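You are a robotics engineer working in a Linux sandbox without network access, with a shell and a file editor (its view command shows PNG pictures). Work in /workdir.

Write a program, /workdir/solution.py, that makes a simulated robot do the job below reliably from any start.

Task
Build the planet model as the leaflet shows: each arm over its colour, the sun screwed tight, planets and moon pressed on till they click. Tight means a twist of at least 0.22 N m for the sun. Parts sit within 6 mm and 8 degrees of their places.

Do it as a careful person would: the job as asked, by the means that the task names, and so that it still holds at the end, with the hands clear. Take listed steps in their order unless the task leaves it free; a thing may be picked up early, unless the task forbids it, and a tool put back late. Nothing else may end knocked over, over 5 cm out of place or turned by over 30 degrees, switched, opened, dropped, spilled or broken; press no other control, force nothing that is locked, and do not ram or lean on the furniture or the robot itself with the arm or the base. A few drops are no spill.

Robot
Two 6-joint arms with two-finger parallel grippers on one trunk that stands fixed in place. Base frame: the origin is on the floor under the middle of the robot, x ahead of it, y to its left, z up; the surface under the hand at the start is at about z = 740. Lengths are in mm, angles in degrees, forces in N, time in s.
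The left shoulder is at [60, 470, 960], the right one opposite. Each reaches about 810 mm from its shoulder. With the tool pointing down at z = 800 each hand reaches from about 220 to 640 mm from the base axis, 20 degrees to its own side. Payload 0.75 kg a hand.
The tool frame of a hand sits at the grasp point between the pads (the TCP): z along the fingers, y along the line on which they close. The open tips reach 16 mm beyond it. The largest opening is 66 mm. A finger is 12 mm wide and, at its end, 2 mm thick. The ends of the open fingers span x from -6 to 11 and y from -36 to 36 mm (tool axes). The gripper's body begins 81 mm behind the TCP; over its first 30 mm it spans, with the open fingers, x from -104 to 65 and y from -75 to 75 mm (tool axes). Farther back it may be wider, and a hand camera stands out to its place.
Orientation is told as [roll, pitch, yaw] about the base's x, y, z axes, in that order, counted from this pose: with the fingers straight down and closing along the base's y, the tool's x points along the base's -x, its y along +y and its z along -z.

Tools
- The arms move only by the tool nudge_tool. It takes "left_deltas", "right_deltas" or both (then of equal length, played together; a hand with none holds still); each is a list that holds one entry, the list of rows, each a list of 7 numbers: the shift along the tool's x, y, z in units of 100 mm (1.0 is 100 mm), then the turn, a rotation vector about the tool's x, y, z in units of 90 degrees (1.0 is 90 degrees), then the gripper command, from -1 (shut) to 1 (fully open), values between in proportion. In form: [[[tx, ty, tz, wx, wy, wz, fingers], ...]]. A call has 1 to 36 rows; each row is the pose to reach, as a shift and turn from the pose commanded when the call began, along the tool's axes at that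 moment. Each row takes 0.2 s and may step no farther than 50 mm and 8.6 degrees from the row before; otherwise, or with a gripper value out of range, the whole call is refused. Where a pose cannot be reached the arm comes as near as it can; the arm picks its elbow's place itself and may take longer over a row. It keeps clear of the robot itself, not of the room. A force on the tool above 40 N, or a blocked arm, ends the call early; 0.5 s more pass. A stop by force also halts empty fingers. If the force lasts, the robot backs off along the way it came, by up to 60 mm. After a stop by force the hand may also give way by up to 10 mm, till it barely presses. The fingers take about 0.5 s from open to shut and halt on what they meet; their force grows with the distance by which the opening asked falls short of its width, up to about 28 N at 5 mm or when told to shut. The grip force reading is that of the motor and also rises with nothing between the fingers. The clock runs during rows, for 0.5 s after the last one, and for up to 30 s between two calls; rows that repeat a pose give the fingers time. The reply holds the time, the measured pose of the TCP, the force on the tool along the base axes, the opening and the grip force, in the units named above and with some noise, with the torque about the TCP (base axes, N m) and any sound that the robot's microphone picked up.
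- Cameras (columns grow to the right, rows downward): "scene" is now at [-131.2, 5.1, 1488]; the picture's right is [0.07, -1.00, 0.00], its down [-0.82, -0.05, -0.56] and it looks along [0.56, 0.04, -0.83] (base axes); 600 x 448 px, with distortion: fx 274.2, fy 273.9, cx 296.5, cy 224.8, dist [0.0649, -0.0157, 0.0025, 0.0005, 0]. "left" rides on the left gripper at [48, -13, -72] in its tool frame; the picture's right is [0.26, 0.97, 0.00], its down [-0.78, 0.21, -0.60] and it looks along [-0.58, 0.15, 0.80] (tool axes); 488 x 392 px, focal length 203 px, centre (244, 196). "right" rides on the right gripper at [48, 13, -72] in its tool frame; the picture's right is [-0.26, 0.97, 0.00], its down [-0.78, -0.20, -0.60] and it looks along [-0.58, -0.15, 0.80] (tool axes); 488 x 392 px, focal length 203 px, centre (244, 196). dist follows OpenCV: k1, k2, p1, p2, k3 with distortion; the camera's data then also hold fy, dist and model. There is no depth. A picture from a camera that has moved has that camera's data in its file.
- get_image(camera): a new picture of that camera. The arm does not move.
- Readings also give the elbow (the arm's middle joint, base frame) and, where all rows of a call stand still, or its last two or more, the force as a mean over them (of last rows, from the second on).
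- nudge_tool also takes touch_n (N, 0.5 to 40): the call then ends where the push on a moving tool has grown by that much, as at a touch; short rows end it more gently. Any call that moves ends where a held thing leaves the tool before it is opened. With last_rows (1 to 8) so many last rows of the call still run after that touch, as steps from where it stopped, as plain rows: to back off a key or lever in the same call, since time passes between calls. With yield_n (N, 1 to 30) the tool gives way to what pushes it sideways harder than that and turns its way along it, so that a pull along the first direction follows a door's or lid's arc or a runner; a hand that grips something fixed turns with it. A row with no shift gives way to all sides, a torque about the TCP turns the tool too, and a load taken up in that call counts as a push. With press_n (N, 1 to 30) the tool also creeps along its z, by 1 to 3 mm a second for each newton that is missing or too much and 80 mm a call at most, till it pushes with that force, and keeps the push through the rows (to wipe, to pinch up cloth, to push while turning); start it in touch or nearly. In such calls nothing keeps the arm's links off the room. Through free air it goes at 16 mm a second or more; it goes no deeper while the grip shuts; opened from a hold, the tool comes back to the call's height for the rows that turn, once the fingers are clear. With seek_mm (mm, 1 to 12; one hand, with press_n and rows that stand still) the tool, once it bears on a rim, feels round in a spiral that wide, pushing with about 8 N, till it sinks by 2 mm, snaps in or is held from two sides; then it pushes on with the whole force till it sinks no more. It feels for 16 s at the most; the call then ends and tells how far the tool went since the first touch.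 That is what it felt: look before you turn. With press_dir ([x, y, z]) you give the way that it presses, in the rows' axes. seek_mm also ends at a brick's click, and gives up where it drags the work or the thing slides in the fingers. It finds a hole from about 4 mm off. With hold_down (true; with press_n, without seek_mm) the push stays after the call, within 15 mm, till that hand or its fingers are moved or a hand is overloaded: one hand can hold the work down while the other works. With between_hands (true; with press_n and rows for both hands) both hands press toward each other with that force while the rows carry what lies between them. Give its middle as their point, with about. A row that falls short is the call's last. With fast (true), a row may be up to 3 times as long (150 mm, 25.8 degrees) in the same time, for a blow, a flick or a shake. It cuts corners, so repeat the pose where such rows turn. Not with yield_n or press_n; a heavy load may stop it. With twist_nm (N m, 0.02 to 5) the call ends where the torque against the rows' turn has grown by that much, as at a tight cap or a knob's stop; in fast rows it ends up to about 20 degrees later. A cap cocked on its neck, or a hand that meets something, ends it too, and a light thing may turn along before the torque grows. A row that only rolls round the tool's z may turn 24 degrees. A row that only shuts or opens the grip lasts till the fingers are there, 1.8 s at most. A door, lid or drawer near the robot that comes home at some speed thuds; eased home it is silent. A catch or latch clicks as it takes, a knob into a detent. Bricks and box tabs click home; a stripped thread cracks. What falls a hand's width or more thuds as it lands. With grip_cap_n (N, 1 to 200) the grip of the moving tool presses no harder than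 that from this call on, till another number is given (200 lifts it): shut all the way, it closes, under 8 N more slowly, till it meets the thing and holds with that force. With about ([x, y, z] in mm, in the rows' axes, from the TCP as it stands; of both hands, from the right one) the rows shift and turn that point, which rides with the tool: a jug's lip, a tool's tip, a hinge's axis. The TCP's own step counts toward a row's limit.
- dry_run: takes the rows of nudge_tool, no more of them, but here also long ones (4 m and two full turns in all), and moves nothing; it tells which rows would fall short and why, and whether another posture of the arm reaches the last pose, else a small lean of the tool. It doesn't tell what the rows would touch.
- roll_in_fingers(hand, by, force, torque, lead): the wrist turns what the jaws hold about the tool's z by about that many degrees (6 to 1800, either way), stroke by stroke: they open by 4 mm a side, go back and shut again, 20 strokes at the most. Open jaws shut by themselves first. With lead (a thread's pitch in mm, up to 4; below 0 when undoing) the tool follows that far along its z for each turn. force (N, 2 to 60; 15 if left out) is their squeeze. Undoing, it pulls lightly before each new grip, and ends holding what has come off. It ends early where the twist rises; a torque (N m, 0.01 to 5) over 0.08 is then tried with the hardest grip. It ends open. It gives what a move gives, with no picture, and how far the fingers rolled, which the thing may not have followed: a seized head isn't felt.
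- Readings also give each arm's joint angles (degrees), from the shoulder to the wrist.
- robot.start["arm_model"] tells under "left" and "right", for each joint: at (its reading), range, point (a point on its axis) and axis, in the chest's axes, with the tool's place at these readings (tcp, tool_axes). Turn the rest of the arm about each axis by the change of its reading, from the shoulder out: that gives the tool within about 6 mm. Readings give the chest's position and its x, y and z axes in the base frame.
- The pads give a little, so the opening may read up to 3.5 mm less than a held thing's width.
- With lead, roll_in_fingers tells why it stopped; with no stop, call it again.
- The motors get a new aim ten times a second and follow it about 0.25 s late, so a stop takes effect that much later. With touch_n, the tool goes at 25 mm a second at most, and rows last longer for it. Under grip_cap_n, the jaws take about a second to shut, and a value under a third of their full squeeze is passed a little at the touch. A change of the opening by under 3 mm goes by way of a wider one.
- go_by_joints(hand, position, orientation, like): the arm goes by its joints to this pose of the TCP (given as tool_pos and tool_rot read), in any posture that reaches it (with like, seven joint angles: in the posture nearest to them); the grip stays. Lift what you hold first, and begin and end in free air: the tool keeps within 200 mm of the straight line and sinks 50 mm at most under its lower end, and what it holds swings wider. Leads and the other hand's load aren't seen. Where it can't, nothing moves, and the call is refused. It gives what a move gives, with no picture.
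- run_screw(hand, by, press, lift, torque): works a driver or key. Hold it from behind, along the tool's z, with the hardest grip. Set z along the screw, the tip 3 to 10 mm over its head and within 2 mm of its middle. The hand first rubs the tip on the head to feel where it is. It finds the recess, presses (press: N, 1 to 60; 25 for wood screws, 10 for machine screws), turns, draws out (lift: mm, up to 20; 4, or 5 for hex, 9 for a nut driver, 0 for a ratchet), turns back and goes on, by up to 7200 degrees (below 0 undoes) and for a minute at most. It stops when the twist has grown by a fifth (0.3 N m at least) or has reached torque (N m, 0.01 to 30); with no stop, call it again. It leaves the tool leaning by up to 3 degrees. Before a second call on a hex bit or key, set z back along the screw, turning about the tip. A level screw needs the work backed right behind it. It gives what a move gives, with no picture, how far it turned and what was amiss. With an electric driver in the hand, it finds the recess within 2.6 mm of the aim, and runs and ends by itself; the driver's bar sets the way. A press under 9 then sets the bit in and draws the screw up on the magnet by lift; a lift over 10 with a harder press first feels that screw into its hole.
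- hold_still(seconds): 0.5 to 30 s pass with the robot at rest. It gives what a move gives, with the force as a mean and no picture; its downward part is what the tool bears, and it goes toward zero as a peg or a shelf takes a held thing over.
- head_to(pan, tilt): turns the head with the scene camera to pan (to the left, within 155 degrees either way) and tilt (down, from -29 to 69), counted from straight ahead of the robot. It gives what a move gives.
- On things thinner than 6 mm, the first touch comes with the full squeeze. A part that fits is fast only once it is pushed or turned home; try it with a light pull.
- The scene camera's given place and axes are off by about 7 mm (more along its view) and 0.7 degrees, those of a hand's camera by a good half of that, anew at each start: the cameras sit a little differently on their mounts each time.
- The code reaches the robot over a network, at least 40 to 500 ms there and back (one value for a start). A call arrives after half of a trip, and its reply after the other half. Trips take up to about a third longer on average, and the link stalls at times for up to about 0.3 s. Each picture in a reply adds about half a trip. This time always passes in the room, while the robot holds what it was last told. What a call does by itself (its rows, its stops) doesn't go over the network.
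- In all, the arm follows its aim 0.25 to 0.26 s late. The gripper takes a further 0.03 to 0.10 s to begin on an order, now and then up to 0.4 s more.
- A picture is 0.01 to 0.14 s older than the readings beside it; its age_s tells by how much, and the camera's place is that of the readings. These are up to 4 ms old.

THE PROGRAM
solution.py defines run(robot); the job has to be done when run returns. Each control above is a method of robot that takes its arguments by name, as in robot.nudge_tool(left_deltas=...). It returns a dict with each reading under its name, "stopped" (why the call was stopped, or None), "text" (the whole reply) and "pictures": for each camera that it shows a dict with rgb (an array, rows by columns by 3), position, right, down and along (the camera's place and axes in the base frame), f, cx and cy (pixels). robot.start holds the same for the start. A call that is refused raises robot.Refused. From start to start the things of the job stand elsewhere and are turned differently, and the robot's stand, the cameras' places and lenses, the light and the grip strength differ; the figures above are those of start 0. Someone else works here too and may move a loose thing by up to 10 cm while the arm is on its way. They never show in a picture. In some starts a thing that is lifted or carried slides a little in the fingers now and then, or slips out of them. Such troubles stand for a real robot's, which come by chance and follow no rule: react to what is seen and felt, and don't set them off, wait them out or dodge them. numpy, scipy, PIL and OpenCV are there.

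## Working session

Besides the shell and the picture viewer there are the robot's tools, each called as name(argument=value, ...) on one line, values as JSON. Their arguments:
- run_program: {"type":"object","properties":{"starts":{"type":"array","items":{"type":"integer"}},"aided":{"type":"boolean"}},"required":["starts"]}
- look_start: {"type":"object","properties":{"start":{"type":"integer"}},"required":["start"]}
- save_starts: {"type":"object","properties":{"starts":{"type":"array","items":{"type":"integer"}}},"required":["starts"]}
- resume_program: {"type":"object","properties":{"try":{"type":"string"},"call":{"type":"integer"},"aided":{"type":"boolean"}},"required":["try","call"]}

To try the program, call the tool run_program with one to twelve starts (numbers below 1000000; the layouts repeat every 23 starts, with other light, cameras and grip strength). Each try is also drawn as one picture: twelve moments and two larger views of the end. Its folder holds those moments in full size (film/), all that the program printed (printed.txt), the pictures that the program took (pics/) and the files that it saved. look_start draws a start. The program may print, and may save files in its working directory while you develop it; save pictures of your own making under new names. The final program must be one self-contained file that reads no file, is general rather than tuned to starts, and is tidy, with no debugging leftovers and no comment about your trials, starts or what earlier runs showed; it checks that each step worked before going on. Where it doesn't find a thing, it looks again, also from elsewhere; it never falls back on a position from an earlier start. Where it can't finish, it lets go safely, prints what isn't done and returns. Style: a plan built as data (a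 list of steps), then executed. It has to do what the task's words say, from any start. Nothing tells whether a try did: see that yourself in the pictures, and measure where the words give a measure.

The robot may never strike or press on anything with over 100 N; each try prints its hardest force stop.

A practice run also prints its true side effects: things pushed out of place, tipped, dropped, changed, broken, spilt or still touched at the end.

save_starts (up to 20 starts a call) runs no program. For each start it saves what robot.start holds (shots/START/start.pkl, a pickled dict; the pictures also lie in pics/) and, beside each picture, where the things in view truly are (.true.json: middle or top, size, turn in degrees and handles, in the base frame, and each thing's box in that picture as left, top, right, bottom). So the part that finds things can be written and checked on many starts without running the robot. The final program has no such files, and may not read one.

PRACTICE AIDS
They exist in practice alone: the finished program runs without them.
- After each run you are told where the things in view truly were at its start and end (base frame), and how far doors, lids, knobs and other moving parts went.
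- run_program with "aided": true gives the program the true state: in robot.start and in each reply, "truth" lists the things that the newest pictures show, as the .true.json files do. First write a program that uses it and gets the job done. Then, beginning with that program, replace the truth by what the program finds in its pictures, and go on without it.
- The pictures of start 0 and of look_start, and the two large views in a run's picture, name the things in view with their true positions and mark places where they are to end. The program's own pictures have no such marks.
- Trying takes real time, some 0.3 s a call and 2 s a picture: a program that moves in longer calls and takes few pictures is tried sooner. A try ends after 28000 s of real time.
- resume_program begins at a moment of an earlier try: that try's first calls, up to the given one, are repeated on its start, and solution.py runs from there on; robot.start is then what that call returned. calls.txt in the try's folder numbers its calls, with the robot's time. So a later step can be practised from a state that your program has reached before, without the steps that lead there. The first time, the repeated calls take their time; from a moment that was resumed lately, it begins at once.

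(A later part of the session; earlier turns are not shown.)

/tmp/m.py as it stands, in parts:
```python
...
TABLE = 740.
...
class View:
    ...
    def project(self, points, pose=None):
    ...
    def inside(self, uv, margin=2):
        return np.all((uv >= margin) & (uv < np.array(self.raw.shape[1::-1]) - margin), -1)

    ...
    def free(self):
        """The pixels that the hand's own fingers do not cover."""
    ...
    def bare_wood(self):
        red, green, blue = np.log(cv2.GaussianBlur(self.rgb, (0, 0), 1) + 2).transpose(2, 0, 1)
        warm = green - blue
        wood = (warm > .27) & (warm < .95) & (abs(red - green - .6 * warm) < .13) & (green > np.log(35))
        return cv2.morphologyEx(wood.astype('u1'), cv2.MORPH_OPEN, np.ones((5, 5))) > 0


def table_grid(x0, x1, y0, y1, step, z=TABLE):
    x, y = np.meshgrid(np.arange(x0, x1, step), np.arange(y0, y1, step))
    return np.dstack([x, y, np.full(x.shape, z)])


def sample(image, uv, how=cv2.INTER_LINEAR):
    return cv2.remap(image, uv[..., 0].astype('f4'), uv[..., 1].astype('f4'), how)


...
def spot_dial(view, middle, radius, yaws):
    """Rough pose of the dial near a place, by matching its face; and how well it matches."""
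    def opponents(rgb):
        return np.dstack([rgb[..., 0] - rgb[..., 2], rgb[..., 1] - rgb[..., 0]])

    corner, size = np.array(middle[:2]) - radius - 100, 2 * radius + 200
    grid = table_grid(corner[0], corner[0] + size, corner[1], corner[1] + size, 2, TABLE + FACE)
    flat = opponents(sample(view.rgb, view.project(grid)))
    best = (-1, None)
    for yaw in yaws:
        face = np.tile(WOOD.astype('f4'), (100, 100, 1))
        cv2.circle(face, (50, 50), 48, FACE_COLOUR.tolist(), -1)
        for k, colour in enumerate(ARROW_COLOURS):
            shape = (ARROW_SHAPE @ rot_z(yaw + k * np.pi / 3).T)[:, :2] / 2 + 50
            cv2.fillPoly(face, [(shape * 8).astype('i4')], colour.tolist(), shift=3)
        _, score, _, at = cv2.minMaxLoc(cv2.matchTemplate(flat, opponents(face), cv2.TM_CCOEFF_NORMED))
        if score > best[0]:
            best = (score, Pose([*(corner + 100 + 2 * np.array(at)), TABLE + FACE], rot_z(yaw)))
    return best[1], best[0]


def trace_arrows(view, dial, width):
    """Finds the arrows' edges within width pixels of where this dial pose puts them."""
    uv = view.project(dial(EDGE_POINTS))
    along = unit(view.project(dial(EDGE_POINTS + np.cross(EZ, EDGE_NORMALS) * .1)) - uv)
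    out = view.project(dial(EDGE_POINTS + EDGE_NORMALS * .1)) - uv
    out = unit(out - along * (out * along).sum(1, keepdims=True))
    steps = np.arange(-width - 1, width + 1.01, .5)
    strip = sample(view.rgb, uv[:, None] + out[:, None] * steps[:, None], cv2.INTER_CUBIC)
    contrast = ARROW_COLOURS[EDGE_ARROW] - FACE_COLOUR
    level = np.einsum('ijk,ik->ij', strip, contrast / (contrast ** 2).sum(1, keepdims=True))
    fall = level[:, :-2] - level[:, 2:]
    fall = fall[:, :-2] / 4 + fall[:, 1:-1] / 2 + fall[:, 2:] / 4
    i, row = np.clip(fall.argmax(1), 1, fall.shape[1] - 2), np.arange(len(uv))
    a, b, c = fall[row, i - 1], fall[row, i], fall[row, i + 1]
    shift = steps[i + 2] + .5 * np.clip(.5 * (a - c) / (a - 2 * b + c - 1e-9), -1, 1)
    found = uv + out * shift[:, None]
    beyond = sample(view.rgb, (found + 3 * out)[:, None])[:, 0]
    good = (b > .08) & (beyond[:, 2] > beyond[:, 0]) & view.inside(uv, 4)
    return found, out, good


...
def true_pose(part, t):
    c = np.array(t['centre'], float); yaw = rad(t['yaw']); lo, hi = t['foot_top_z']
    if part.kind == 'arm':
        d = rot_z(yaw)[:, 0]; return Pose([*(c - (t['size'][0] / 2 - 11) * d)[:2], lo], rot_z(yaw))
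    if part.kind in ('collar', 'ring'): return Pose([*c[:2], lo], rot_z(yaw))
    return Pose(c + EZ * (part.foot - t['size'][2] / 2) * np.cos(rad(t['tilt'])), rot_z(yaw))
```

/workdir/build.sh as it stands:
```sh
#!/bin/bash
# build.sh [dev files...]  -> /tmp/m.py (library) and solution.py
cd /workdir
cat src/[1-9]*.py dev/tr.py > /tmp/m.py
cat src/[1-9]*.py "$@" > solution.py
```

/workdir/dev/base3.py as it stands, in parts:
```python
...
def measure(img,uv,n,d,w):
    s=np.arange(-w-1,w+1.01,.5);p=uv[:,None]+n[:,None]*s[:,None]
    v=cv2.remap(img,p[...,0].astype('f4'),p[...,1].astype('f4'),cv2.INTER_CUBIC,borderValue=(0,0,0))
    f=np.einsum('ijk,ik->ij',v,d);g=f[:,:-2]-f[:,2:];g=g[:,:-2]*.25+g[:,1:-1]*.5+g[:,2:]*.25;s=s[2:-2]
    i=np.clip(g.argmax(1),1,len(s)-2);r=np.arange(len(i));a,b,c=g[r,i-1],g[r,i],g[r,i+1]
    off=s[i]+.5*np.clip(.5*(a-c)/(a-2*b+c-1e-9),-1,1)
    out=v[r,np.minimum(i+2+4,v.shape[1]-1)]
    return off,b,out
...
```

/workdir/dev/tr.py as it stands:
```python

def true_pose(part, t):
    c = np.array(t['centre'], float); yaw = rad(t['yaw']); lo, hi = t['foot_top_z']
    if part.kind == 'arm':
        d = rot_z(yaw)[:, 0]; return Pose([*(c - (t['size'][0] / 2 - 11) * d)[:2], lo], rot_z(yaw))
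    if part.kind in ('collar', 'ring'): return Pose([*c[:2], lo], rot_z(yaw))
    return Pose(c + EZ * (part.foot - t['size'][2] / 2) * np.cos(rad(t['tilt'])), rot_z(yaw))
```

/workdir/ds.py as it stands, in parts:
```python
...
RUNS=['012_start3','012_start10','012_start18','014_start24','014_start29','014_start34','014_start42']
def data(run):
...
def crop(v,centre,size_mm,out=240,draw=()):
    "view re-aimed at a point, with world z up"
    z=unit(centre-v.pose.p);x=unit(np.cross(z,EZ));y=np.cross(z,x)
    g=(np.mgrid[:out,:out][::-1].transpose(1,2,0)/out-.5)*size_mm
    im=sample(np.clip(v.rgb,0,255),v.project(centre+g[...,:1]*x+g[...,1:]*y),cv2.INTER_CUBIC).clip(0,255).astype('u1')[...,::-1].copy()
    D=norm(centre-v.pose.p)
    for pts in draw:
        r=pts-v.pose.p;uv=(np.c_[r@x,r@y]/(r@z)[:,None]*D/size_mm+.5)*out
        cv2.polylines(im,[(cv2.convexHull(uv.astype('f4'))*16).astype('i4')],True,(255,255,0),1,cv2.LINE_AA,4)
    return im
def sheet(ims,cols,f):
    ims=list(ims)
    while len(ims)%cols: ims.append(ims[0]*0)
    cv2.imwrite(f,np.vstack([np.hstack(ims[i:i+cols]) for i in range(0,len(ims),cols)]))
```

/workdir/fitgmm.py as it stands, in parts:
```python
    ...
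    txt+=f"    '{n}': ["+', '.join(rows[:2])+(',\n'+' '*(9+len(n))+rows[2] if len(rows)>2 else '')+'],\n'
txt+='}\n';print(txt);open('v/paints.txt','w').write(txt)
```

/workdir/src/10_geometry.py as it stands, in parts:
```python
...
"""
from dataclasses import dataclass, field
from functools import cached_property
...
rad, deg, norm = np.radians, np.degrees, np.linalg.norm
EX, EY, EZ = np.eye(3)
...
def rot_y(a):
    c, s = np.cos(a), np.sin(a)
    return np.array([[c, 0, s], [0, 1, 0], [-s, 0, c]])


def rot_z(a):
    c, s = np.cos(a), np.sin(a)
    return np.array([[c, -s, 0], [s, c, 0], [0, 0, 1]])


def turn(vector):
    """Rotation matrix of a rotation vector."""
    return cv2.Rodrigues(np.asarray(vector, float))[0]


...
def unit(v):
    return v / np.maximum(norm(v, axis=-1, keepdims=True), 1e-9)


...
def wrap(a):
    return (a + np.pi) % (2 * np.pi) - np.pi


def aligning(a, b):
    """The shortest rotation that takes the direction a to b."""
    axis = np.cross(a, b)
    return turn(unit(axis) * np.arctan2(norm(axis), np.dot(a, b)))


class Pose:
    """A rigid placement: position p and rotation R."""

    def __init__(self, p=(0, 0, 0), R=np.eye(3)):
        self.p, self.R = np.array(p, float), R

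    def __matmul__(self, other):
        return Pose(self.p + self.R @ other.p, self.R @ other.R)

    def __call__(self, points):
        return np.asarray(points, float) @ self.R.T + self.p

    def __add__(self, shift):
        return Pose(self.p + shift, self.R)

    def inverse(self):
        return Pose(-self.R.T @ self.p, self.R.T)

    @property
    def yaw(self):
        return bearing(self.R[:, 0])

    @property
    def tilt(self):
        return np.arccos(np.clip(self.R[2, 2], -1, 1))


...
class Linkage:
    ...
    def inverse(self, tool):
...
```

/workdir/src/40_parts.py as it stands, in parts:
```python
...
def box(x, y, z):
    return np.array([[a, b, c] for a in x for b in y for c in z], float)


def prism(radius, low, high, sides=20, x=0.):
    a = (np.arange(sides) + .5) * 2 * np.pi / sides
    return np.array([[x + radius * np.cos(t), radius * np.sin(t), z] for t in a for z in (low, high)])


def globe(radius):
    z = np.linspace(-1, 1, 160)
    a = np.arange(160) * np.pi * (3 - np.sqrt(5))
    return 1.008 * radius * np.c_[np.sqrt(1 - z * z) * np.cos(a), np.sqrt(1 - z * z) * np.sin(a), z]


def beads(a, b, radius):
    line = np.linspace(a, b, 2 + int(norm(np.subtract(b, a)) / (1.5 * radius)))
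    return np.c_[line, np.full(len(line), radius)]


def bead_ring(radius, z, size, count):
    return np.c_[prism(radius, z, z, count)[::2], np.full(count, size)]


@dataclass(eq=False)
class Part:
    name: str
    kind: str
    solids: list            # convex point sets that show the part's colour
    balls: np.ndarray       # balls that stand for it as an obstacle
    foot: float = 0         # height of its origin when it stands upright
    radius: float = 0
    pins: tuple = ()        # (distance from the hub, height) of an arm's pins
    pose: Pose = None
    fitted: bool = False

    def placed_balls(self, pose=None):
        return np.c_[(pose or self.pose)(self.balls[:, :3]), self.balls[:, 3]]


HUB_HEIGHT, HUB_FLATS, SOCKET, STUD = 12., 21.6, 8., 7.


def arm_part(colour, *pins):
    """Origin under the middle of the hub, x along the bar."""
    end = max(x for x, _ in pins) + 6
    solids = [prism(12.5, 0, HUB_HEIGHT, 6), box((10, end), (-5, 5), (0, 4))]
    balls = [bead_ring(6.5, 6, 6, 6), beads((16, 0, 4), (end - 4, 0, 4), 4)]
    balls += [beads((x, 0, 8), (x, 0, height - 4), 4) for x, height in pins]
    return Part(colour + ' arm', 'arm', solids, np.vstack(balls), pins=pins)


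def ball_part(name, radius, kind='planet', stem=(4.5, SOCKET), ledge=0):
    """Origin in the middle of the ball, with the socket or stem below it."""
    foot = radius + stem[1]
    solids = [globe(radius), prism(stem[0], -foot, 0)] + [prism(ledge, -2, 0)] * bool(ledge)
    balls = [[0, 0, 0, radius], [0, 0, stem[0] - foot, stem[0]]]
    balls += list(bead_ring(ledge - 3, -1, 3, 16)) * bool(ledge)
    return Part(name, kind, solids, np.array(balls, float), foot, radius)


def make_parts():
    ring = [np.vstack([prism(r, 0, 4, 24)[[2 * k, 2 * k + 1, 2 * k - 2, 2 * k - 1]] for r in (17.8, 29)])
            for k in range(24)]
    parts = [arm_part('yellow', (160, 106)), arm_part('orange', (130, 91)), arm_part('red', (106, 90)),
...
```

```bash
cd /workdir && python3 - <<'E'
s=open('src/40_parts.py').read()
a=s.index('def globe');b=s.index('def beads')
s=s[:a]+s[b:]
a=s.index('@dataclass')
s=s[:a]+'''@dataclass(eq=False)
class Part:
    name: str
    kind: str
    paint: str
    solids: list            # convex point sets that show the paint; a number is a ball's radius
    balls: np.ndarray       # balls that stand for it as an obstacle
    radius: float
    foot: float = 0         # height of its origin when it stands upright
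    hole: np.ndarray = None     # the upper rim of its bore
    pins: tuple = ()        # (distance from the hub, height) of an arm's pins
    pose: Pose = None
    fitted: bool = False

    def placed_balls(self, pose=None):
        return np.c_[(pose or self.pose)(self.balls[:, :3]), self.balls[:, 3]]


HUB_HEIGHT, HUB_FLATS, SOCKET, STUD = 12., 21.6, 8., 7.
BOARD, RING_STAND = 6., 15.


def rim(radius, z, sides=20):
    return prism(radius, z, z, sides)[::2]


def arm_part(colour, *pins):
    """Origin under the middle of the hub, x along the bar."""
    end = max(x for x, _ in pins) + 6
    cuts = np.linspace(10, end, 2 + int(end / 60))
    solids = [prism(12.5, 0, HUB_HEIGHT, 6)] + [box(x, (-5, 5), (0, 4)) for x in zip(cuts, cuts[1:])]
    balls = [bead_ring(6.5, 6, 6, 6), beads((16, 0, 4), (end - 4, 0, 4), 4)]
    balls += [beads((x, 0, 8), (x, 0, height - 4), 4) for x, height in pins]
    return Part(colour + ' arm', 'arm', colour, solids, np.vstack(balls), HUB_FLATS / 2,
                hole=rim(6.2, HUB_HEIGHT, 6), pins=pins)


def ball_part(name, radius, paint=None, kind='planet', stem=(4.5, SOCKET), ledge=0):
    """Origin in the middle of the ball, with the socket or stem below it."""
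    foot = radius + stem[1]
    solids = [radius, prism(stem[0], -foot, 0)] + [prism(ledge, -2, 0)] * bool(ledge)
    balls = [[0, 0, 0, radius], [0, 0, stem[0] - foot, stem[0]]]
    balls += list(bead_ring(ledge - 3, -1, 3, 16)) * bool(ledge)
    return Part(name, kind, paint or name.split()[0], solids, np.array(balls, float), radius, foot)


def make_parts():
    parts = [arm_part('yellow', (160, 106)), arm_part('orange', (130, 91)), arm_part('red', (106, 90)),
             arm_part('blue', (85, 76), (111, 80)), arm_part('green', (66, 65)), arm_part('grey', (50, 55)),
             ball_part('sun', 25, 'gold', 'sun', (7.5, 16)), ball_part('yellow planet', 17, ledge=20),
             ball_part('orange planet', 20), ball_part('red planet', 8.5), ball_part('blue planet', 10.5),
             ball_part('green planet', 10), ball_part('grey planet', 7.5), ball_part('white moon', 6.5),
             Part('brass collar', 'collar', 'brass', [prism(11, 0, 14)], bead_ring(4, 7, 7, 6), 11,
                  hole=rim(6.5, 14)),
             Part('planet ring', 'ring', 'cream', [prism(29, 0, 4, 32)], bead_ring(26, 2, 3, 30), 29,
                  hole=rim(17.8, 4, 32))]
    return {part.name: part for part in parts}
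'''
open('src/40_parts.py','w').write(s)
s=open('src/30_view.py').read()
s=s.replace('''    @property
    def rgb(self):
        return self.raw * self.gain
''','''    def colours(self, uv, how=cv2.INTER_LINEAR):
        return sample(self.raw, uv, how) * self.gain

    def riding(self, frame):
        """This view with its camera told in another frame."""
        view = copy(self)
        view.pose = frame.inverse() @ self.pose
        return view

    def shows(self, points):
        uv = self.project(points)
        u, v = np.moveaxis(np.where(self.inside(uv)[..., None], uv, 0).astype(int), -1, 0)
        return (u > 0) & (self.free[v, u] > 0) & ((points - self.pose.p) @ self.pose.R[:, 2] > 15)
''')
s=s.replace("cv2.GaussianBlur(self.rgb, (0, 0), 1)","cv2.GaussianBlur(self.raw * self.gain, (0, 0), 1)")
s=s.replace("sample(view.rgb, view.project(grid))","view.colours(view.project(grid))")
s=s.replace("sample(view.rgb, uv[:, None] + out[:, None] * steps[:, None], cv2.INTER_CUBIC)","view.colours(uv[:, None] + out[:, None] * steps[:, None], cv2.INTER_CUBIC)")
s=s.replace("sample(view.rgb, (found + 3 * out)[:, None])","view.colours((found + 3 * out)[:, None])")
open('src/30_view.py','w').write(s)
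s=open('src/10_geometry.py').read()
s=s.replace("from dataclasses","from copy import copy\nfrom dataclasses")
open('src/10_geometry.py','w').write(s)
s=open('ds.py').read().replace("sample(np.clip(v.rgb,0,255),v.project(centre+g[...,:1]*x+g[...,1:]*y),cv2.INTER_CUBIC)","v.colours(v.project(centre+g[...,:1]*x+g[...,1:]*y),cv2.INTER_CUBIC)")
s+='''
def shown(v,part,pose,size=None,out=200,label=''):
    c=pose(np.array([0,0,6.]) if part.kind in('arm','collar') else np.zeros(3));size=size or part.radius*2+25
    im=crop(v,c,size,out);z=unit(c-v.pose.p);x=unit(np.cross(z,EZ));y=np.cross(z,x);D=norm(c-v.pose.p)
    o=outline(v,part,pose)
    if len(o[0]):
        r=pose(o[0])-v.pose.p;uv=(np.c_[r@x,r@y]/(r@z)[:,None]*D/size+.5)*out
        for u in uv: cv2.circle(im,tuple((u*8).astype(int).tolist()),6,(255,255,0),-1,cv2.LINE_AA,3)
    cv2.putText(im,label,(2,12),0,.4,(255,255,255),1,cv2.LINE_AA);return im
'''
open('ds.py','w').write(s)
open('src/55_sight.py','w').write('''

# ------------------------------------------------------------ seeing a part
# A paint is a few clusters of (redness, warmth, brightness): their middles, then their spreads.

'''+open('v/paints.txt').read()+'''

def likeness(rgb, paint):
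    """From -1 for what is surely not this paint to 1 for what surely is."""
    red, green, blue = np.moveaxis(np.log(rgb + 6), -1, 0)
    traits = (red - green - .35 * (green - blue), green - blue, (red + green + blue) / 3)

    def density(name):
        return np.max([-sum((t - c[k]) ** 2 / (2.6 * c[k + 3] ** 2) for k, t in enumerate(traits))
                       - float(np.log(np.prod(c[3:]))) for c in PAINTS[name]], 0)

    other = np.maximum(np.maximum(density('wood'), density('night') - 2), -1)
    return np.tanh((density(paint) - other) / 3)


def silhouettes(view, solids, pose):
    """For each solid in front of the camera: the corners of its outline, in space and in the picture."""
    eye, shapes = pose.inverse()(view.pose.p), []
    for solid in solids:
        if np.isscalar(solid):
            near = min(solid / norm(eye), .9)
            solid = rim(solid * np.sqrt(1 - near ** 2), solid * near, 40) @ aligning(EZ, unit(eye)).T
        local = view.pose.inverse()(pose(solid))
        if local[:, 2].min() > 12:
            uv = local[:, :2] / local[:, 2:] * view.focal + view.centre
            order = cv2.convexHull(uv.astype('f4'), returnPoints=False)[:, 0]
            shapes.append((solid[order], uv[order], local[order, 2]))
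    return shapes


def outline(view, part, pose):
    """Visible points of a part's outline: their places on it, outward normals, and which rim its bore."""
    shapes = silhouettes(view, part.solids, pose)
    bored = part.hole is not None and pose.inverse()(view.pose.p)[2] > part.hole[0, 2] + 20
    bores = silhouettes(view, [part.hole], pose) if bored else []
    rows = [np.zeros((0, 6))]
    for k, (corners, uv, depth) in enumerate(shapes + bores):
        sides = np.roll(uv, -1, 0) - uv
        lengths = norm(sides, axis=1)
        ends = np.cumsum(lengths)
        at = np.linspace(0, ends[-1], int(np.clip(ends[-1] / 2.5, 8, 70)), endpoint=False)
        i = np.minimum(np.searchsorted(ends, at, 'right'), len(uv) - 1)
        j, share = (i + 1) % len(uv), 1 - (ends[i] - at) / np.maximum(lengths[i], 1e-6)
        spots = uv[i] + sides[i] * share[:, None]
        share = share * depth[i] / (share * depth[i] + (1 - share) * depth[j])
        points = corners[i] + (corners[j] - corners[i]) * share[:, None]
        keep, bore = view.shows(pose(points)), k >= len(shapes)
        for other in shapes[:k] + shapes[k + 1:] if not bore else []:
            normals = unit(np.roll(other[1], -1, 0) - other[1])[:, ::-1] * [1, -1]
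            keep &= ((spots[:, None] - other[1]) * normals).sum(2).max(1) > 1.5
        normals = unit(sides[i])[:, ::-1] * ([-1, 1] if bore else [1, -1])
        rows.append(np.c_[points, normals, np.full(len(at), bore)][keep])
    rows = np.vstack(rows)
    return rows[:, :3], rows[:, 3:5], rows[:, 5] > 0


def trace_part(view, part, pose, reach):
    """Looks for the part's edge within reach (mm) of its outline: points, normals, offsets, success."""
    points, normals, bore = outline(view, part, pose)
    if not len(points):
        return points, normals, np.zeros(0), bore
    width = np.clip(round(reach * view.focal[0] / norm(pose.p - view.pose.p)), 2, 14)
    steps, row = np.arange(-width - 3, width + 3.01, .5), np.arange(len(points))[:, None]
    lines = view.project(pose(points))[:, None] + normals[:, None] * steps[:, None]
    strip = sum(view.colours(lines + normals[:, None, ::-1] * [k, -k]) for k in (-.8, 0, .8)) / 3
    level = np.where(bore[:, None], 3 * np.log(strip.sum(2) + 20), likeness(strip, part.paint))
    level[sample(view.free, lines, cv2.INTER_NEAREST) == 0] = np.nan
    step = sum(level[:, 6 - k:-6 - k] - level[:, 6 + k:len(steps) - 6 + k] for k in (2, 4, 6)) / 3
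    step = np.nan_to_num(step) * (1 - .3 * (steps[6:-6] / width) ** 2)
    window = step.argmax(1)[:, None] + np.arange(3, 10)
    sharp = (norm(np.sqrt(strip[row, window + 1]) - np.sqrt(strip[row, window - 1]), axis=2) + 1e-3) ** 4
    return points, normals, (sharp * steps[window]).sum(1) / sharp.sum(1), step.max(1) > .6


def refit(part, pose, views, spread, reaches=(7, 4, 2, 1.2)):
    """Fits a part's pose to its outline; spread tells how far it may shift (mm) and turn (degrees).

    Returns the pose and the share of its visible outline that agrees with the pictures.
    """
    scale, start = np.r_[spread[:3], rad(spread[3:])], pose
    x, agreement = np.zeros(6), 0

    def placed(x):
        return Pose(start.p + (x * scale)[:3], turn((x * scale)[3:]) @ start.R)

    for reach in reaches:
        slopes, gaps, count = [], [], 12
        for view in views:
            points, normals, offsets, good = trace_part(view, part, pose, reach)
            here = view.project(pose(points[good]))
            slopes.append(np.transpose([((view.project(placed(x + d / 100)(points[good])) - here)
                                         * normals[good]).sum(1) * 100 for d in np.eye(6)]))
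            gaps.append(offsets[good])
            count += len(points)
        if sum(map(len, gaps)) < 8:
            return start, 0
        slopes, gaps, change = np.vstack(slopes), np.concatenate(gaps), np.zeros(6)
        for size in np.geomspace(2 * reach, .5 + reach / 6, 6):
            weighted = slopes.T / (1 + ((gaps - slopes @ change) / size) ** 2) ** 2
            change = np.linalg.solve(weighted @ slopes + np.eye(6), weighted @ gaps - x)
        x = x + change
        pose, agreement = placed(x), (abs(gaps - slopes @ change) < 1.1).sum() / count
    return pose, agreement
''')
E
./build.sh; cat > t11.py <<'E'
from ds import *
parts=make_parts();ims=[];R={}
def best_views(V,p,pose,n=3):
    pts=pose(p.balls[:,:3]) if p.kind!='planet' and p.kind!='sun' else pose(rim(p.radius,0,8))
    s=[v.shows(pts).mean()**2/norm(pose.p-v.pose.p) for v in V];return [V[i] for i in np.argsort(s)[::-1][:n]]
for run in RUNS[3:]:
    scene,V,d,T,arms,sh=data(run)
    for n,p in parts.items():
        if n not in T or T[n]['tilt']>10: continue
        pose=true_pose(p,T[n])+sh;vs=best_views(V,p,pose);t=time.time()
        q,ag=refit(p,pose+[2,-2,0],vs,[10,10,5,0,0,10*(p.kind=='arm')]);t=time.time()-t
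        R.setdefault(n,[]).append(np.r_[q.p-pose.p,deg(wrap(q.yaw-pose.yaw)),ag])
        if run==RUNS[3]: ims.append(shown(vs[0],p,q,label=f'{n} {ag:.2f}',size=60 if p.kind=='arm' else None,out=260))
print(t)
for n,r in R.items(): print(f'{n:14}',' | '.join(' '.join(f'{x:5.1f}' for x in a[:4])+f' {a[4]:.2f}' for a in r))
sheet(ims,6,'v/a.png')
E
python3 t11.py
```

```text
0.016253232955932617
yellow arm      -2.5  -1.2   1.0   0.7 0.83 |  -1.5   0.6   0.8  -0.2 0.85 |   1.8   0.0  -1.0  -0.1 0.94 |   2.5   0.5   0.9  -0.5 0.90
orange arm      -0.6  -0.0   0.6  -0.1 0.90 |  -0.1  -0.5   0.4   0.2 0.88 |   0.7   0.4   0.2  -0.3 0.95 |   1.8   2.1  -0.1  -0.4 0.89
red arm         -0.2  -1.0   0.9  -0.2 0.93 |  -0.8   0.3   0.4   0.0 0.95 |   1.5  -0.0  -0.4  -0.4 0.90 |   2.2   0.4   0.9  -0.5 0.93
blue arm         0.7  -0.8   1.1  -0.2 0.92 |   0.3   0.0   0.6  -0.2 0.91 |   1.4   0.6   0.6   0.3 0.91 |   1.7   0.7   0.6  -0.6 0.92
green arm       -1.2  -0.2  -0.9   1.5 0.92 |  -0.8   0.4   0.1  -0.1 0.87 |   1.9   0.4   1.0  -0.7 0.82 |   4.3   0.2  -0.3   0.1 0.88
grey arm        -0.8  -0.6  -0.5  -0.2 0.87 |  -0.0  -0.6  -0.2  -0.3 0.79 |   1.2  -0.4   0.3  -0.3 0.90 |   0.7   2.2   0.4  -0.7 0.69
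sun              1.3   0.4   0.6   0.0 0.79 |   2.3   1.1  -0.0   0.0 0.70 |   0.3   1.4   0.6   0.0 0.78 |  -1.1   2.1  -0.2   0.0 0.84
yellow planet    1.2  -0.3   0.4   0.0 0.90 |   3.2  -0.2  -1.3   0.0 0.89 |  -3.5   0.4  -0.6   0.0 0.94
orange planet    1.3   0.2  -0.1   0.0 0.65 |   0.4   1.2  -1.7   0.0 0.62 |  -0.8  -1.5  -3.9   0.0 0.53
red planet       0.8   0.1  -0.9   0.0 0.86 |   1.1  -0.6  -0.6   0.0 0.85 |   0.6   0.8   0.1   0.0 0.88 |  -2.7  -0.6  -1.3   0.0 0.90
blue planet      1.4   0.2   0.2   0.0 0.82 |   0.3   0.4  -1.4   0.0 0.78 |   0.1   0.8   0.4   0.0 0.91 |  -2.2   1.4  -1.3   0.0 0.89
green planet     1.2  -0.5  -0.8   0.0 0.80 |   1.5   0.2  -1.5   0.0 0.83 |   0.1   1.3  -1.8   0.0 0.88 |  -1.3  -0.8  -0.5   0.0 0.87
grey planet      3.6  -0.7  -0.8   0.0 0.78 |   1.0   0.2   0.4   0.0 0.86 |  -0.0   0.7   0.6   0.0 0.83 |  -3.8  -1.6  -2.0   0.0 0.84
white moon       1.6   0.2   0.4   0.0 0.67 |   1.0   0.2  -0.0   0.0 0.80 |  -0.9  -0.3   0.6   0.0 0.71 |  -3.9  -0.1  -2.8   0.0 0.71
brass collar    -0.5  -1.3  -2.9   0.0 0.92 |  -0.1   0.3  -2.6   0.0 0.89 |   1.8  -1.2  -1.6   0.0 0.88 |   1.7  -2.7  -1.5   0.0 0.92
planet ring      2.4  -0.2  -0.9   0.0 0.96 |   1.2   0.3  -0.8   0.0 0.77 |   0.4   0.2  -0.7   0.0 0.97 |  -2.3  -0.1  -0.9   0.0 0.86
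```

View /workdir/v/a.png

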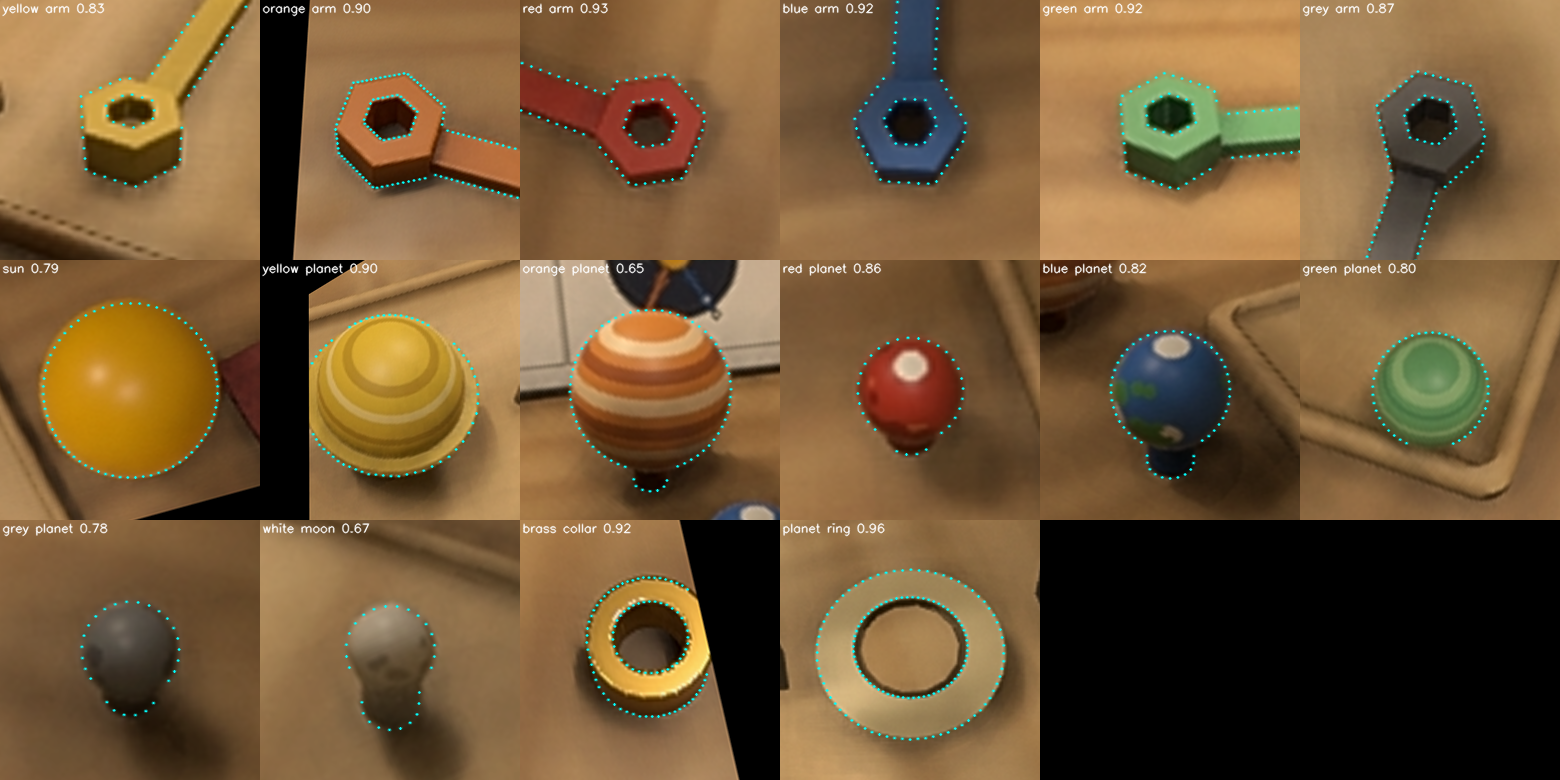

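```bash
cd /workdir && cat > t12.py <<'E'
from ds import *
parts=make_parts();G={}
def best_views(V,p,pose,n=3):
    pts=pose(p.balls[:,:3]) if p.kind!='planet' and p.kind!='sun' else pose(rim(p.radius,0,8))
    s=[v.shows(pts).mean()**2/norm(pose.p-v.pose.p) for v in V];return [V[i] for i in np.argsort(s)[::-1][:n]]
for run in RUNS[3:]:
    scene,V,d,T,arms,sh=data(run)
    for n,p in parts.items():
        if n not in T or T[n]['tilt']>10: continue
        pose=true_pose(p,T[n])+sh;vs=best_views(V,p,pose,5)
        q,ag=refit(p,pose,vs,[10,10,2,0,0,10*(p.kind=='arm')])
        for v in vs:
            v1=v;q1,_=refit(p,q,[v],[1,1,0,0,0,1*(p.kind=='arm')],(2,1.5))
            P,N,o,g=trace_part(v,p,q1,2);_,_,bore=outline(v,p,q1);D=norm(q1(P)-v.pose.p,axis=1);mm=o*D/203
            for x,b,e,gg,px in zip(P,bore,mm,g,o):
                if not gg: continue
                if p.kind=='arm': k='hub bore' if b else ('hub top' if x[2]>11 else 'hub low') if x[0]<10.9 else ('bar end' if x[0]>p.pins[-1][0]+5.5 else 'bar top' if x[2]>3 else 'bar low')
                elif p.kind in('planet','sun'): k=n+(' ball' if abs(norm(x)-p.radius)<.2 else ' stem' if x[2]<-p.radius else ' ledge')
                else: k=n+(' bore' if b else ' top' if x[2]>3 else ' low')
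                G.setdefault(k,[]).append((e,px))
for k,e in sorted(G.items()): e=np.array(e);print(f'{k:22}',len(e),np.percentile(e[:,0],[25,50,75]).round(2),np.median(e[:,1]).round(2))
E
python3 t12.py
```

```text
bar end                528 [-0.66 -0.16  0.22] -0.13
bar low                3337 [-0.7  -0.26  0.03] -0.25
bar top                3465 [-0.39 -0.11  0.1 ] -0.11
blue planet ball       657 [-0.44 -0.29 -0.19] -0.34
blue planet stem       73 [-0.32 -0.19  0.  ] -0.17
brass collar bore      319 [0.2  0.54 0.89] 0.56
brass collar low       284 [-0.35 -0.18 -0.06] -0.18
brass collar top       373 [-0.51 -0.25 -0.05] -0.25
green planet ball      598 [-0.31 -0.14  0.01] -0.17
green planet stem      28 [-0.48 -0.08  0.1 ] -0.05
grey planet ball       353 [-0.34 -0.18 -0.08] -0.21
grey planet stem       94 [-0.32 -0.16 -0.02] -0.15
hub bore               1649 [0.2  0.46 0.79] 0.52
hub low                1614 [-0.25 -0.02  0.14] -0.02
hub top                1548 [-0.34 -0.12  0.05] -0.14
orange planet ball     765 [-1.03 -0.34  0.02] -0.37
orange planet stem     16 [-0.43 -0.12  0.08] -0.12
planet ring bore       1060 [0.25 0.43 0.69] 0.51
planet ring low        512 [-0.71 -0.23  0.07] -0.27
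planet ring top        782 [-0.12  0.02  0.17] 0.02
red planet ball        473 [-0.45 -0.29 -0.17] -0.34
red planet stem        77 [-0.55 -0.39 -0.23] -0.35
sun ball               865 [-0.05  0.26  0.76] 0.22
sun stem               94 [-0.03  0.47  1.07] 0.24
white moon ball        252 [-0.46 -0.18  0.01] -0.19
white moon stem        112 [-0.27 -0.05  0.07] -0.05
yellow planet ball     59 [-0.76 -0.57 -0.06] -0.48
yellow planet ledge    654 [-0.21 -0.02  0.13] -0.03
yellow planet stem     8 [-2.54 -1.99 -1.67] -1.11
```

```bash
cd /workdir && python3 - <<'E'
s=open('src/40_parts.py').read()
s=s.replace("rim(6.2, HUB","rim(5.9, HUB").replace("rim(6.5, 14)","rim(6.1, 14)").replace("rim(17.8, 4, 32)","rim(17.4, 4, 32)").replace("'sun', 25,","'sun', 25.3,")
open('src/40_parts.py','w').write(s)
s=open('src/55_sight.py').read()
s=s.replace("norm(np.sqrt(strip[row, window + 1]) - np.sqrt(strip[row, window - 1]), axis=2)","norm(strip[row, window + 1] - strip[row, window - 1], axis=2)")
s+='''

def best_views(views, part, pose, count=4):
    """The views that show the most of a part, from nearest."""
    points = pose(np.vstack([part.balls[part.balls[:, 2] < 8, :3], rim(part.radius, 0, 8)]))
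    merits = np.array([view.shows(points).mean() ** 2 / norm(pose.p - view.pose.p) for view in views])
    return [views[i] for i in np.argsort(-merits)[:count] if merits[i] > .45 * merits.max()]


def overhead(views, grid, measure):
    """The mean of measure(view, pixels) over a level grid, the nearer views counting more."""
    total, weights = np.zeros(grid.shape[:2], 'f4'), np.full(grid.shape[:2], .03, 'f4')
    for view in views:
        coarse = grid[::8, ::8]
        rows, columns = np.nonzero(view.shows(coarse) & (norm(coarse - view.pose.p, axis=2) < 460))
        if len(rows):
            patch = np.s_[8 * rows.min():8 * rows.max() + 8, 8 * columns.min():8 * columns.max() + 8]
            distance = norm(grid[patch] - view.pose.p, axis=2)
            weight = view.shows(grid[patch]) * (view.pose.p[2] - grid[0, 0, 2]) * 200 ** 2 / distance ** 3
            total[patch] += weight * measure(view, view.project(grid[patch]))
            weights[patch] += weight
    return total / weights


def best_matches(evidence, grid, stencils, count):
    """The best places and yaws for some stencils, given as (yaw, picture) and centred on the origin."""
    scores = np.array([cv2.filter2D(evidence, -1, stencil, borderType=cv2.BORDER_CONSTANT)
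                       for _, stencil in stencils])
    score, found = scores.max(0), []
    for _ in range(count):
        at = np.unravel_index(score.argmax(), score.shape)
        found.append(Pose(grid[at], rot_z(stencils[scores[(..., *at)].argmax()][0])))
        score[norm(grid - grid[at], axis=2) < 14] = -9
    return found


def footprint(part, yaw):
    """A stencil of 2 mm cells: plus on the part as seen from above, minus on a band about it."""
    shapes = [rim(part.radius, 0)] if part.foot else [solid @ rot_z(yaw).T for solid in part.solids]
    half = int(max(norm(shape[:, :2], axis=1).max() for shape in shapes) / 2) + 12
    inside = np.zeros((2 * half + 1,) * 2, 'u1')
    for shape in shapes:
        cv2.fillConvexPoly(inside, cv2.convexHull(np.round(shape[:, :2] / 2 + half).astype('i4')), 1)
    away = 2 * cv2.distanceTransform(1 - inside, cv2.DIST_L2, 5)
    band = (away > 2 + part.radius / 4) & (away < 7 + part.radius / 2)
    if part.kind == 'ring':
        cv2.circle(inside, (half, half), 8, 0, -1)
    return (inside / inside.sum() - band / band.sum()).astype('f4')


def guesses(part, views, area, taken):
    """Likely poses of a part in an area of the table, away from the balls that are taken."""
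    height = {'arm': 7, 'collar': 11, 'ring': 17}.get(part.kind, part.foot)
    grid = table_grid(*area, 2, TABLE + height)
    evidence = overhead(views, grid, lambda view, uv: likeness(view.colours(uv), part.paint) + 1)
    for x, y, _, radius in taken:
        at = np.round((np.array([x, y]) - grid[0, 0, :2]) / 2).astype(int)
        cv2.circle(evidence, at.tolist(), int(radius / 2 + 2), 0, -1)
    yaws = rad(np.arange(0, 360, 4)) if part.kind == 'arm' else [0]
    found = best_matches(evidence, grid, [(yaw, footprint(part, yaw)) for yaw in yaws], 4)
    return [pose - EZ * {'arm': 4, 'collar': 8, 'ring': 2}.get(part.kind, 0) for pose in found]


def painted(view, part, pose, solid):
    """How much of the part's paint shows where this solid alone would be seen, in pixels."""
    mask = np.zeros(view.free.shape, 'u1')
    for solids, value in (([solid], 1), ([s for s in part.solids if s is not solid], 0)):
        for _, uv, _ in silhouettes(view, solids, pose):
            cv2.fillConvexPoly(mask, (uv * 8).astype('i4'), value, shift=3)
    return likeness(view.raw[(mask & view.free) > 0] * view.gain, part.paint).sum()


def settle_ball(part, centre, views):
    """Whether a ball stands on its socket or lies, and which way: the pose that shows the most socket."""
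    tilt = lying_tilt(part)
    poses = [Pose(centre)] + [Pose(centre, rot_z(yaw) @ rot_y(tilt)) for yaw in rad(np.arange(0, 360, 10))]
    scores = [sum(painted(view, part, pose, part.solids[1]) for view in views) for pose in poses]
    return poses[np.argmax(np.add(scores, 15 * (np.arange(len(poses)) == 0)))]


def lying_tilt(part):
    """The tilt at which a ball lies on its side, with the rim of its socket on the table."""
    stem = part.solids[1][:, 0].max()
    points = np.vstack([[[0, 0, 0]], *part.solids[2:]])
    tilts = rad(np.arange(30, 100))
    lowest = [max(part.radius, -(points @ rot_y(t)[2]).min()) for t in tilts]
    return tilts[np.argmin(abs(part.foot * np.cos(tilts) + stem * np.sin(tilts) - lowest))]


def examine(part, guess, views, loose=10.):
    """Fits a part that rests on the table near a guess; returns its pose and agreement."""
    views = best_views(views, part, guess)
    if not part.foot:
        return refit(part, guess, views, [loose, loose, loose / 2, 0, 0, 8 * (part.kind == 'arm')],
                     (9, 6, 4, 2, 1.2))
    ball = replace(part, solids=part.solids[:1])
    pose, _ = refit(ball, guess, views, [loose, loose, loose / 2, 0, 0, 0], (9, 6, 4))
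    pose = settle_ball(part, pose.p, views)
    return refit(part, pose, views, [loose, loose, loose / 2, 0, 0, 15 * (pose.tilt > 0)], (4, 2, 1.2))
'''
open('src/55_sight.py','w').write(s)
s=open('src/10_geometry.py').read()
s=s.replace("import dataclass, field","import dataclass, field, replace").replace("""    def inverse(self):
        return Pose(-self""","""    def __sub__(self, shift):
        return Pose(self.p - shift, self.R)

    def inverse(self):
        return Pose(-self""")
open('src/10_geometry.py','w').write(s)
E
./build.sh; cat > t13.py <<'E'
from ds import *
parts=make_parts();print([round(deg(lying_tilt(p))) for p in parts.values() if p.foot])
R={}
for run in sys.argv[1:] or RUNS:
    scene,V,d,T,arms,sh=data(run);V=V[:34] if run<'013' else V[:34];taken=[[*d.p,100]];t0=time.time()
    for n,p in parts.items():
        G=guesses(p,V,(220,860,-640,640),taken);F=[examine(p,g,V) for g in G];k=int(np.argmax([f[1] for f in F]));q,ag=F[k]
        second=max([f[1] for f in F if norm(f[0].p-q.p)>10]+[0]);taken+=list(p.placed_balls(q)[p.balls[:,2]<8])
        if n in T:
            tp=true_pose(p,T[n])+sh;e=norm((tp.p-q.p)[:2]);R.setdefault(n,[]).append(f'{k} {e:4.0f} {q.p[2]-tp.p[2]:3.0f} {ag:.2f}/{second:.2f}'+(f' T{T[n]["tilt"]}/{deg(q.tilt):.0f}' if T[n]['tilt'] or q.tilt else ''))
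        else: R.setdefault(n,[]).append('?')
    print(run,time.time()-t0)
for n,r in R.items(): print(f'{n:14}',' | '.join(r))
E
python3 t13.py
```

```text
[63, 56, 54, 75, 70, 71, 78, 82]
012_start3 12.612448692321777
012_start10 12.30436635017395
012_start18 11.737711429595947
014_start24 12.956629037857056
014_start29 12.012114524841309
014_start34 12.211592197418213
014_start42 12.110377311706543
yellow arm     0    2   1 0.77/0.48 | 0    3   1 0.93/0.65 | 0    1   1 0.79/0.51 | 0    1   0 0.83/0.63 | 0    1  -0 0.84/0.64 | 0    5  -1 0.82/0.63 | 0    2   1 0.72/0.63
orange arm     0    2  -0 0.75/0.55 | 0    2   1 0.88/0.53 | 0    1   0 0.88/0.54 | 0    2   2 0.78/0.57 | 3    1  -0 0.92/0.58 | 3    1   1 0.84/0.54 | 0    3   0 0.87/0.55
red arm        0    1   1 0.94/0.53 | 0    3   1 0.93/0.54 | 0    1   0 0.91/0.53 | 0    1   1 0.94/0.55 | 0    1  -0 0.93/0.57 | 2    1   0 0.93/0.58 | 0    2   0 0.93/0.61
blue arm       0    0  -1 0.87/0.47 | 0    3  -0 0.93/0.56 | 2    1   1 0.94/0.50 | 0    1   1 0.93/0.54 | 0    1   1 0.89/0.54 | 0    1   1 0.93/0.51 | 0    1   0 0.91/0.58
green arm      2    2  -1 0.79/0.33 | 0    3   0 0.88/0.30 | 3    2   0 0.86/0.36 | 2    1  -1 0.92/0.44 | 2    1   0 0.91/0.42 | 2    2   0 0.83/0.45 | 3    4   0 0.83/0.35
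grey arm       2    1  -1 0.89/0.36 | 0    5   0 0.71/0.36 | 0    1   0 0.87/0.41 | 3    1  -0 0.88/0.37 | 2    1   1 0.85/0.36 | 0    1   0 0.93/0.39 | 0    2   1 0.69/0.30
sun            0    1  -0 0.79/0.17 | ? | 0    1   1 0.84/0.12 | 1    1   0 0.83/0.21 | 0    2  -2 0.74/0.20 | 0    1   1 0.79/0.21 | 0    3  -0 0.86/0.24
yellow planet  2    4  -1 0.65/0.00 T0/56 | 0    5   3 0.74/0.00 | 0    3   0 0.63/0.00 T57/56 | 3    3  -3 0.58/0.28 T0/56 | 0    4  -3 0.42/0.28 T0/56 | 0    2   0 0.76/0.26 T57/56 | 0    6  -3 0.46/0.22 T0/56
orange planet  0    2  -3 0.67/0.17 T61/54 | 0    3  -2 0.66/0.22 T82/54 | 0    1  -2 0.77/0.23 | 2    2  -2 0.70/0.12 | 0    3  -1 0.72/0.21 T79/54 | 0    1  -1 0.71/0.22 | 0    1  -2 0.57/0.22
red planet     0    1  -0 0.83/0.36 | 0    3  -1 0.79/0.33 | 0    1   1 0.87/0.40 | 0    1   0 0.88/0.19 | 0    1  -0 0.81/0.29 | 0    1   1 0.87/0.31 | 0    3  -1 0.75/0.40
blue planet    0    1  -1 0.88/0.79 | 0    2  -1 0.86/0.62 | 0    4  -1 0.86/0.60 T70/70 | 0    1  -1 0.88/0.78 | 0    1   0 0.89/0.69 | 0    1   1 0.85/0.57 | 0    3  -1 0.83/0.69
green planet   0    1  -1 0.87/0.63 | 0    4   2 0.77/0.41 | 0    1  -1 0.66/0.58 | 0    1  -1 0.81/0.37 | 0    1  -0 0.88/0.31 | 0    0  -1 0.72/0.52 | 0    1  -0 0.72/0.31
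grey planet    0    5  -3 0.58/0.52 T78/78 | 0    2   1 0.78/0.51 | 0    1  -1 0.73/0.48 | 0    3  -0 0.76/0.50 | 1    2  -1 0.80/0.35 | 0    1   1 0.83/0.50 | 0    4  -1 0.77/0.47
white moon     2    1  -0 0.69/0.33 | 1    4   0 0.80/0.19 T82/82 | 1    1   0 0.76/0.38 | 1    2  -1 0.74/0.47 | 1    1  -1 0.69/0.44 | 0    0  -0 0.73/0.37 | 0    4  -1 0.78/0.30
brass collar   0    1  -1 0.90/0.26 | 0    4  -1 0.74/0.30 | 0    2  -1 0.81/0.00 | 0    1   0 0.87/0.18 | 0    1  -1 0.89/0.22 | 0    2  -1 0.86/0.22 | 0    2  -1 0.88/0.22
planet ring    0    1  -1 0.86/0.14 | 0    3   0 0.92/0.08 | 2    0  -0 0.80/0.10 | 3    2  -0 0.86/0.23 | 0    1  -0 0.83/0.16 | 2    1   0 0.89/0.11 | 0    2  -0 0.86/0.18
```

```bash
cd /workdir && python3 - <<'E'
s=open('src/55_sight.py').read()
a=s.index('def painted');b=s.index('def examine')
s=s[:a]+'''def painted(view, part, pose):
    """How much of a ball's paint shows where its socket and ledge would stick out, in pixels."""
    mask = np.zeros(view.free.shape, 'u1')
    for solids, value in ((part.solids[1:], 1), (part.solids[:1], 0)):
        for _, uv, _ in silhouettes(view, solids, pose):
            cv2.fillConvexPoly(mask, (uv * 8).astype('i4'), value, shift=3)
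    return likeness(view.raw[(mask & view.free) > 0] * view.gain, part.paint).sum()


def lying_pose(part, centre, views):
    """The pose on its side in which a ball shows the most socket, and how much more than upright."""
    poses = [Pose(centre, rot_z(yaw) @ rot_y(tilt)) for yaw in rad(np.arange(0, 360, 10))
             for tilt in rad((58, 72, 86))]
    scores = [sum(painted(view, part, pose) for view in views) for pose in [Pose(centre)] + poses]
    return poses[np.argmax(scores[1:])], max(scores[1:]) - scores[0]


def examine(part, guess, views, loose=10.):
    """Fits a part that rests on the table near a guess; returns its pose and how well it fits."""
    views, shift = best_views(views, part, guess), [loose, loose, loose / 2]
    if not views:
        return guess, 0
    pose, merit = refit(part, guess, views, shift + [0, 0, 8 * (part.kind == 'arm')], (9, 6, 4, 2, 1.2))
    if part.foot and merit > .25:
        lying, gain = lying_pose(part, pose.p, views)
        lying, lying_merit = refit(part, lying, views, shift + [15] * 3, (5, 3, 2, 1.2))
        if lying.tilt > rad(40) and lying_merit + .03 * np.tanh(gain / 20) > merit:
            pose, merit = lying, lying_merit
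    floor = pose.p[2] - TABLE - (part.radius if pose.tilt > 0 else part.foot)
    highest = RING_STAND if part.kind == 'ring' else BOARD
    return pose, merit - .04 * max(0, -2 - floor, floor - highest - 2)
'''
s=s.replace("if merits[i] > .45 * merits.max()]","if merits[i] > .45 * merits.max() > 0]")
open('src/55_sight.py','w').write(s)
s=open('t13.py').read()
s=s.replace("print([round(deg(lying_tilt(p))) for p in parts.values() if p.foot])","ims=[]")
s=s.replace("        if n in T:\n","""        for f in F:
            if f[1]==second and second>.5 and p.kind!='arm': ims.append(shown(best_views(V,p,f[0])[0],p,f[0],90,200,f'{n} {f[1]:.2f} z{f[0].p[2]:.0f}'))
        if n in T:\n""")
s+="sheet(ims,8,'v/a.png')\n"
s=s.replace("for n,r in R.items(): print","for n,r in list(R.items())[6:]: print")
open('t13.py','w').write(s)
E
./build.sh; python3 t13.py
```

```text
012_start3 14.136354684829712
012_start10 13.859536409378052
012_start18 12.85700273513794
014_start24 14.062434911727905
014_start29 13.0892174243927
014_start34 13.242552518844604
014_start42 15.49805736541748
sun            1    1  -0 0.79/0.17 | ? | 0    1   1 0.83/0.15 | 1    1   0 0.83/0.00 | 0    2  -2 0.51/0.11 T0/57 | 0    1   1 0.79/0.21 | 0    3   0 0.86/0.20
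yellow planet  0    1  -0 0.80/0.00 | 0    5  -2 0.72/0.00 | 0    6   8 0.44/0.14 T57/93 | 0    2  -1 0.87/0.19 | 0    3  -0 0.67/0.24 | 0    2   0 0.74/0.29 T57/59 | 0    4  -1 0.88/0.25
orange planet  0    2  -3 0.64/0.09 T61/60 | 0    3  -2 0.69/0.21 T82/73 | 0    1  -1 0.77/0.21 | 2    3  -2 0.73/0.08 T0/73 | 0    3  -1 0.76/0.17 T79/79 | 3    0  -2 0.72/0.14 T0/60 | 0    1  -2 0.56/0.14
red planet     0    1  -1 0.84/0.42 | 0    3  -1 0.77/0.12 | 0    1   1 0.87/0.35 | 0    1   0 0.88/0.09 | 0    1  -0 0.81/0.18 | 0    1   1 0.87/0.20 | 0    3  -1 0.74/0.31
blue planet    0    1  -1 0.88/0.77 | 0    2  -1 0.86/0.75 | 0    4  -1 0.85/0.59 T70/72 | 0    1  -1 0.88/0.78 | 0    1   0 0.89/0.67 | 0    1   1 0.85/0.56 | 0    3  -1 0.83/0.74
green planet   0    1  -1 0.87/0.67 | 0    3   1 0.77/0.35 | 0    1  -1 0.64/0.57 | 0    1  -1 0.81/0.15 | 0    1  -0 0.88/0.19 | 0    0  -0 0.70/0.50 | 0    1  -0 0.72/0.24
grey planet    0    3   3 0.54/0.52 T78/89 | 0    2   1 0.78/0.44 | 0    1  -1 0.73/0.43 | 0    3  -0 0.76/0.50 | 1    2  -1 0.81/0.34 | 0    1   1 0.83/0.47 | 0    4  -1 0.77/0.37
white moon     2    1  -0 0.71/0.20 | 1    3   3 0.73/0.00 T82/65 | 1    1   0 0.77/0.25 | 1    2  -1 0.74/0.40 | 1    1  -1 0.66/0.20 | 0    0  -0 0.73/0.18 | 0    4  -1 0.78/0.31
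brass collar   0    1  -1 0.90/0.16 | 0    4  -1 0.74/0.17 | 0    2  -1 0.81/0.07 | 0    1   0 0.87/0.18 | 0    1  -1 0.89/0.22 | 0    2  -1 0.86/0.22 | 0    2  -1 0.88/0.22
planet ring    0    1  -1 0.86/0.14 | 0    3   0 0.92/0.08 | 2    0  -0 0.80/0.10 | 3    2  -0 0.86/0.23 | 0    1  -0 0.83/0.16 | 2    1   0 0.89/0.04 | 0    2  -0 0.86/0.18
```

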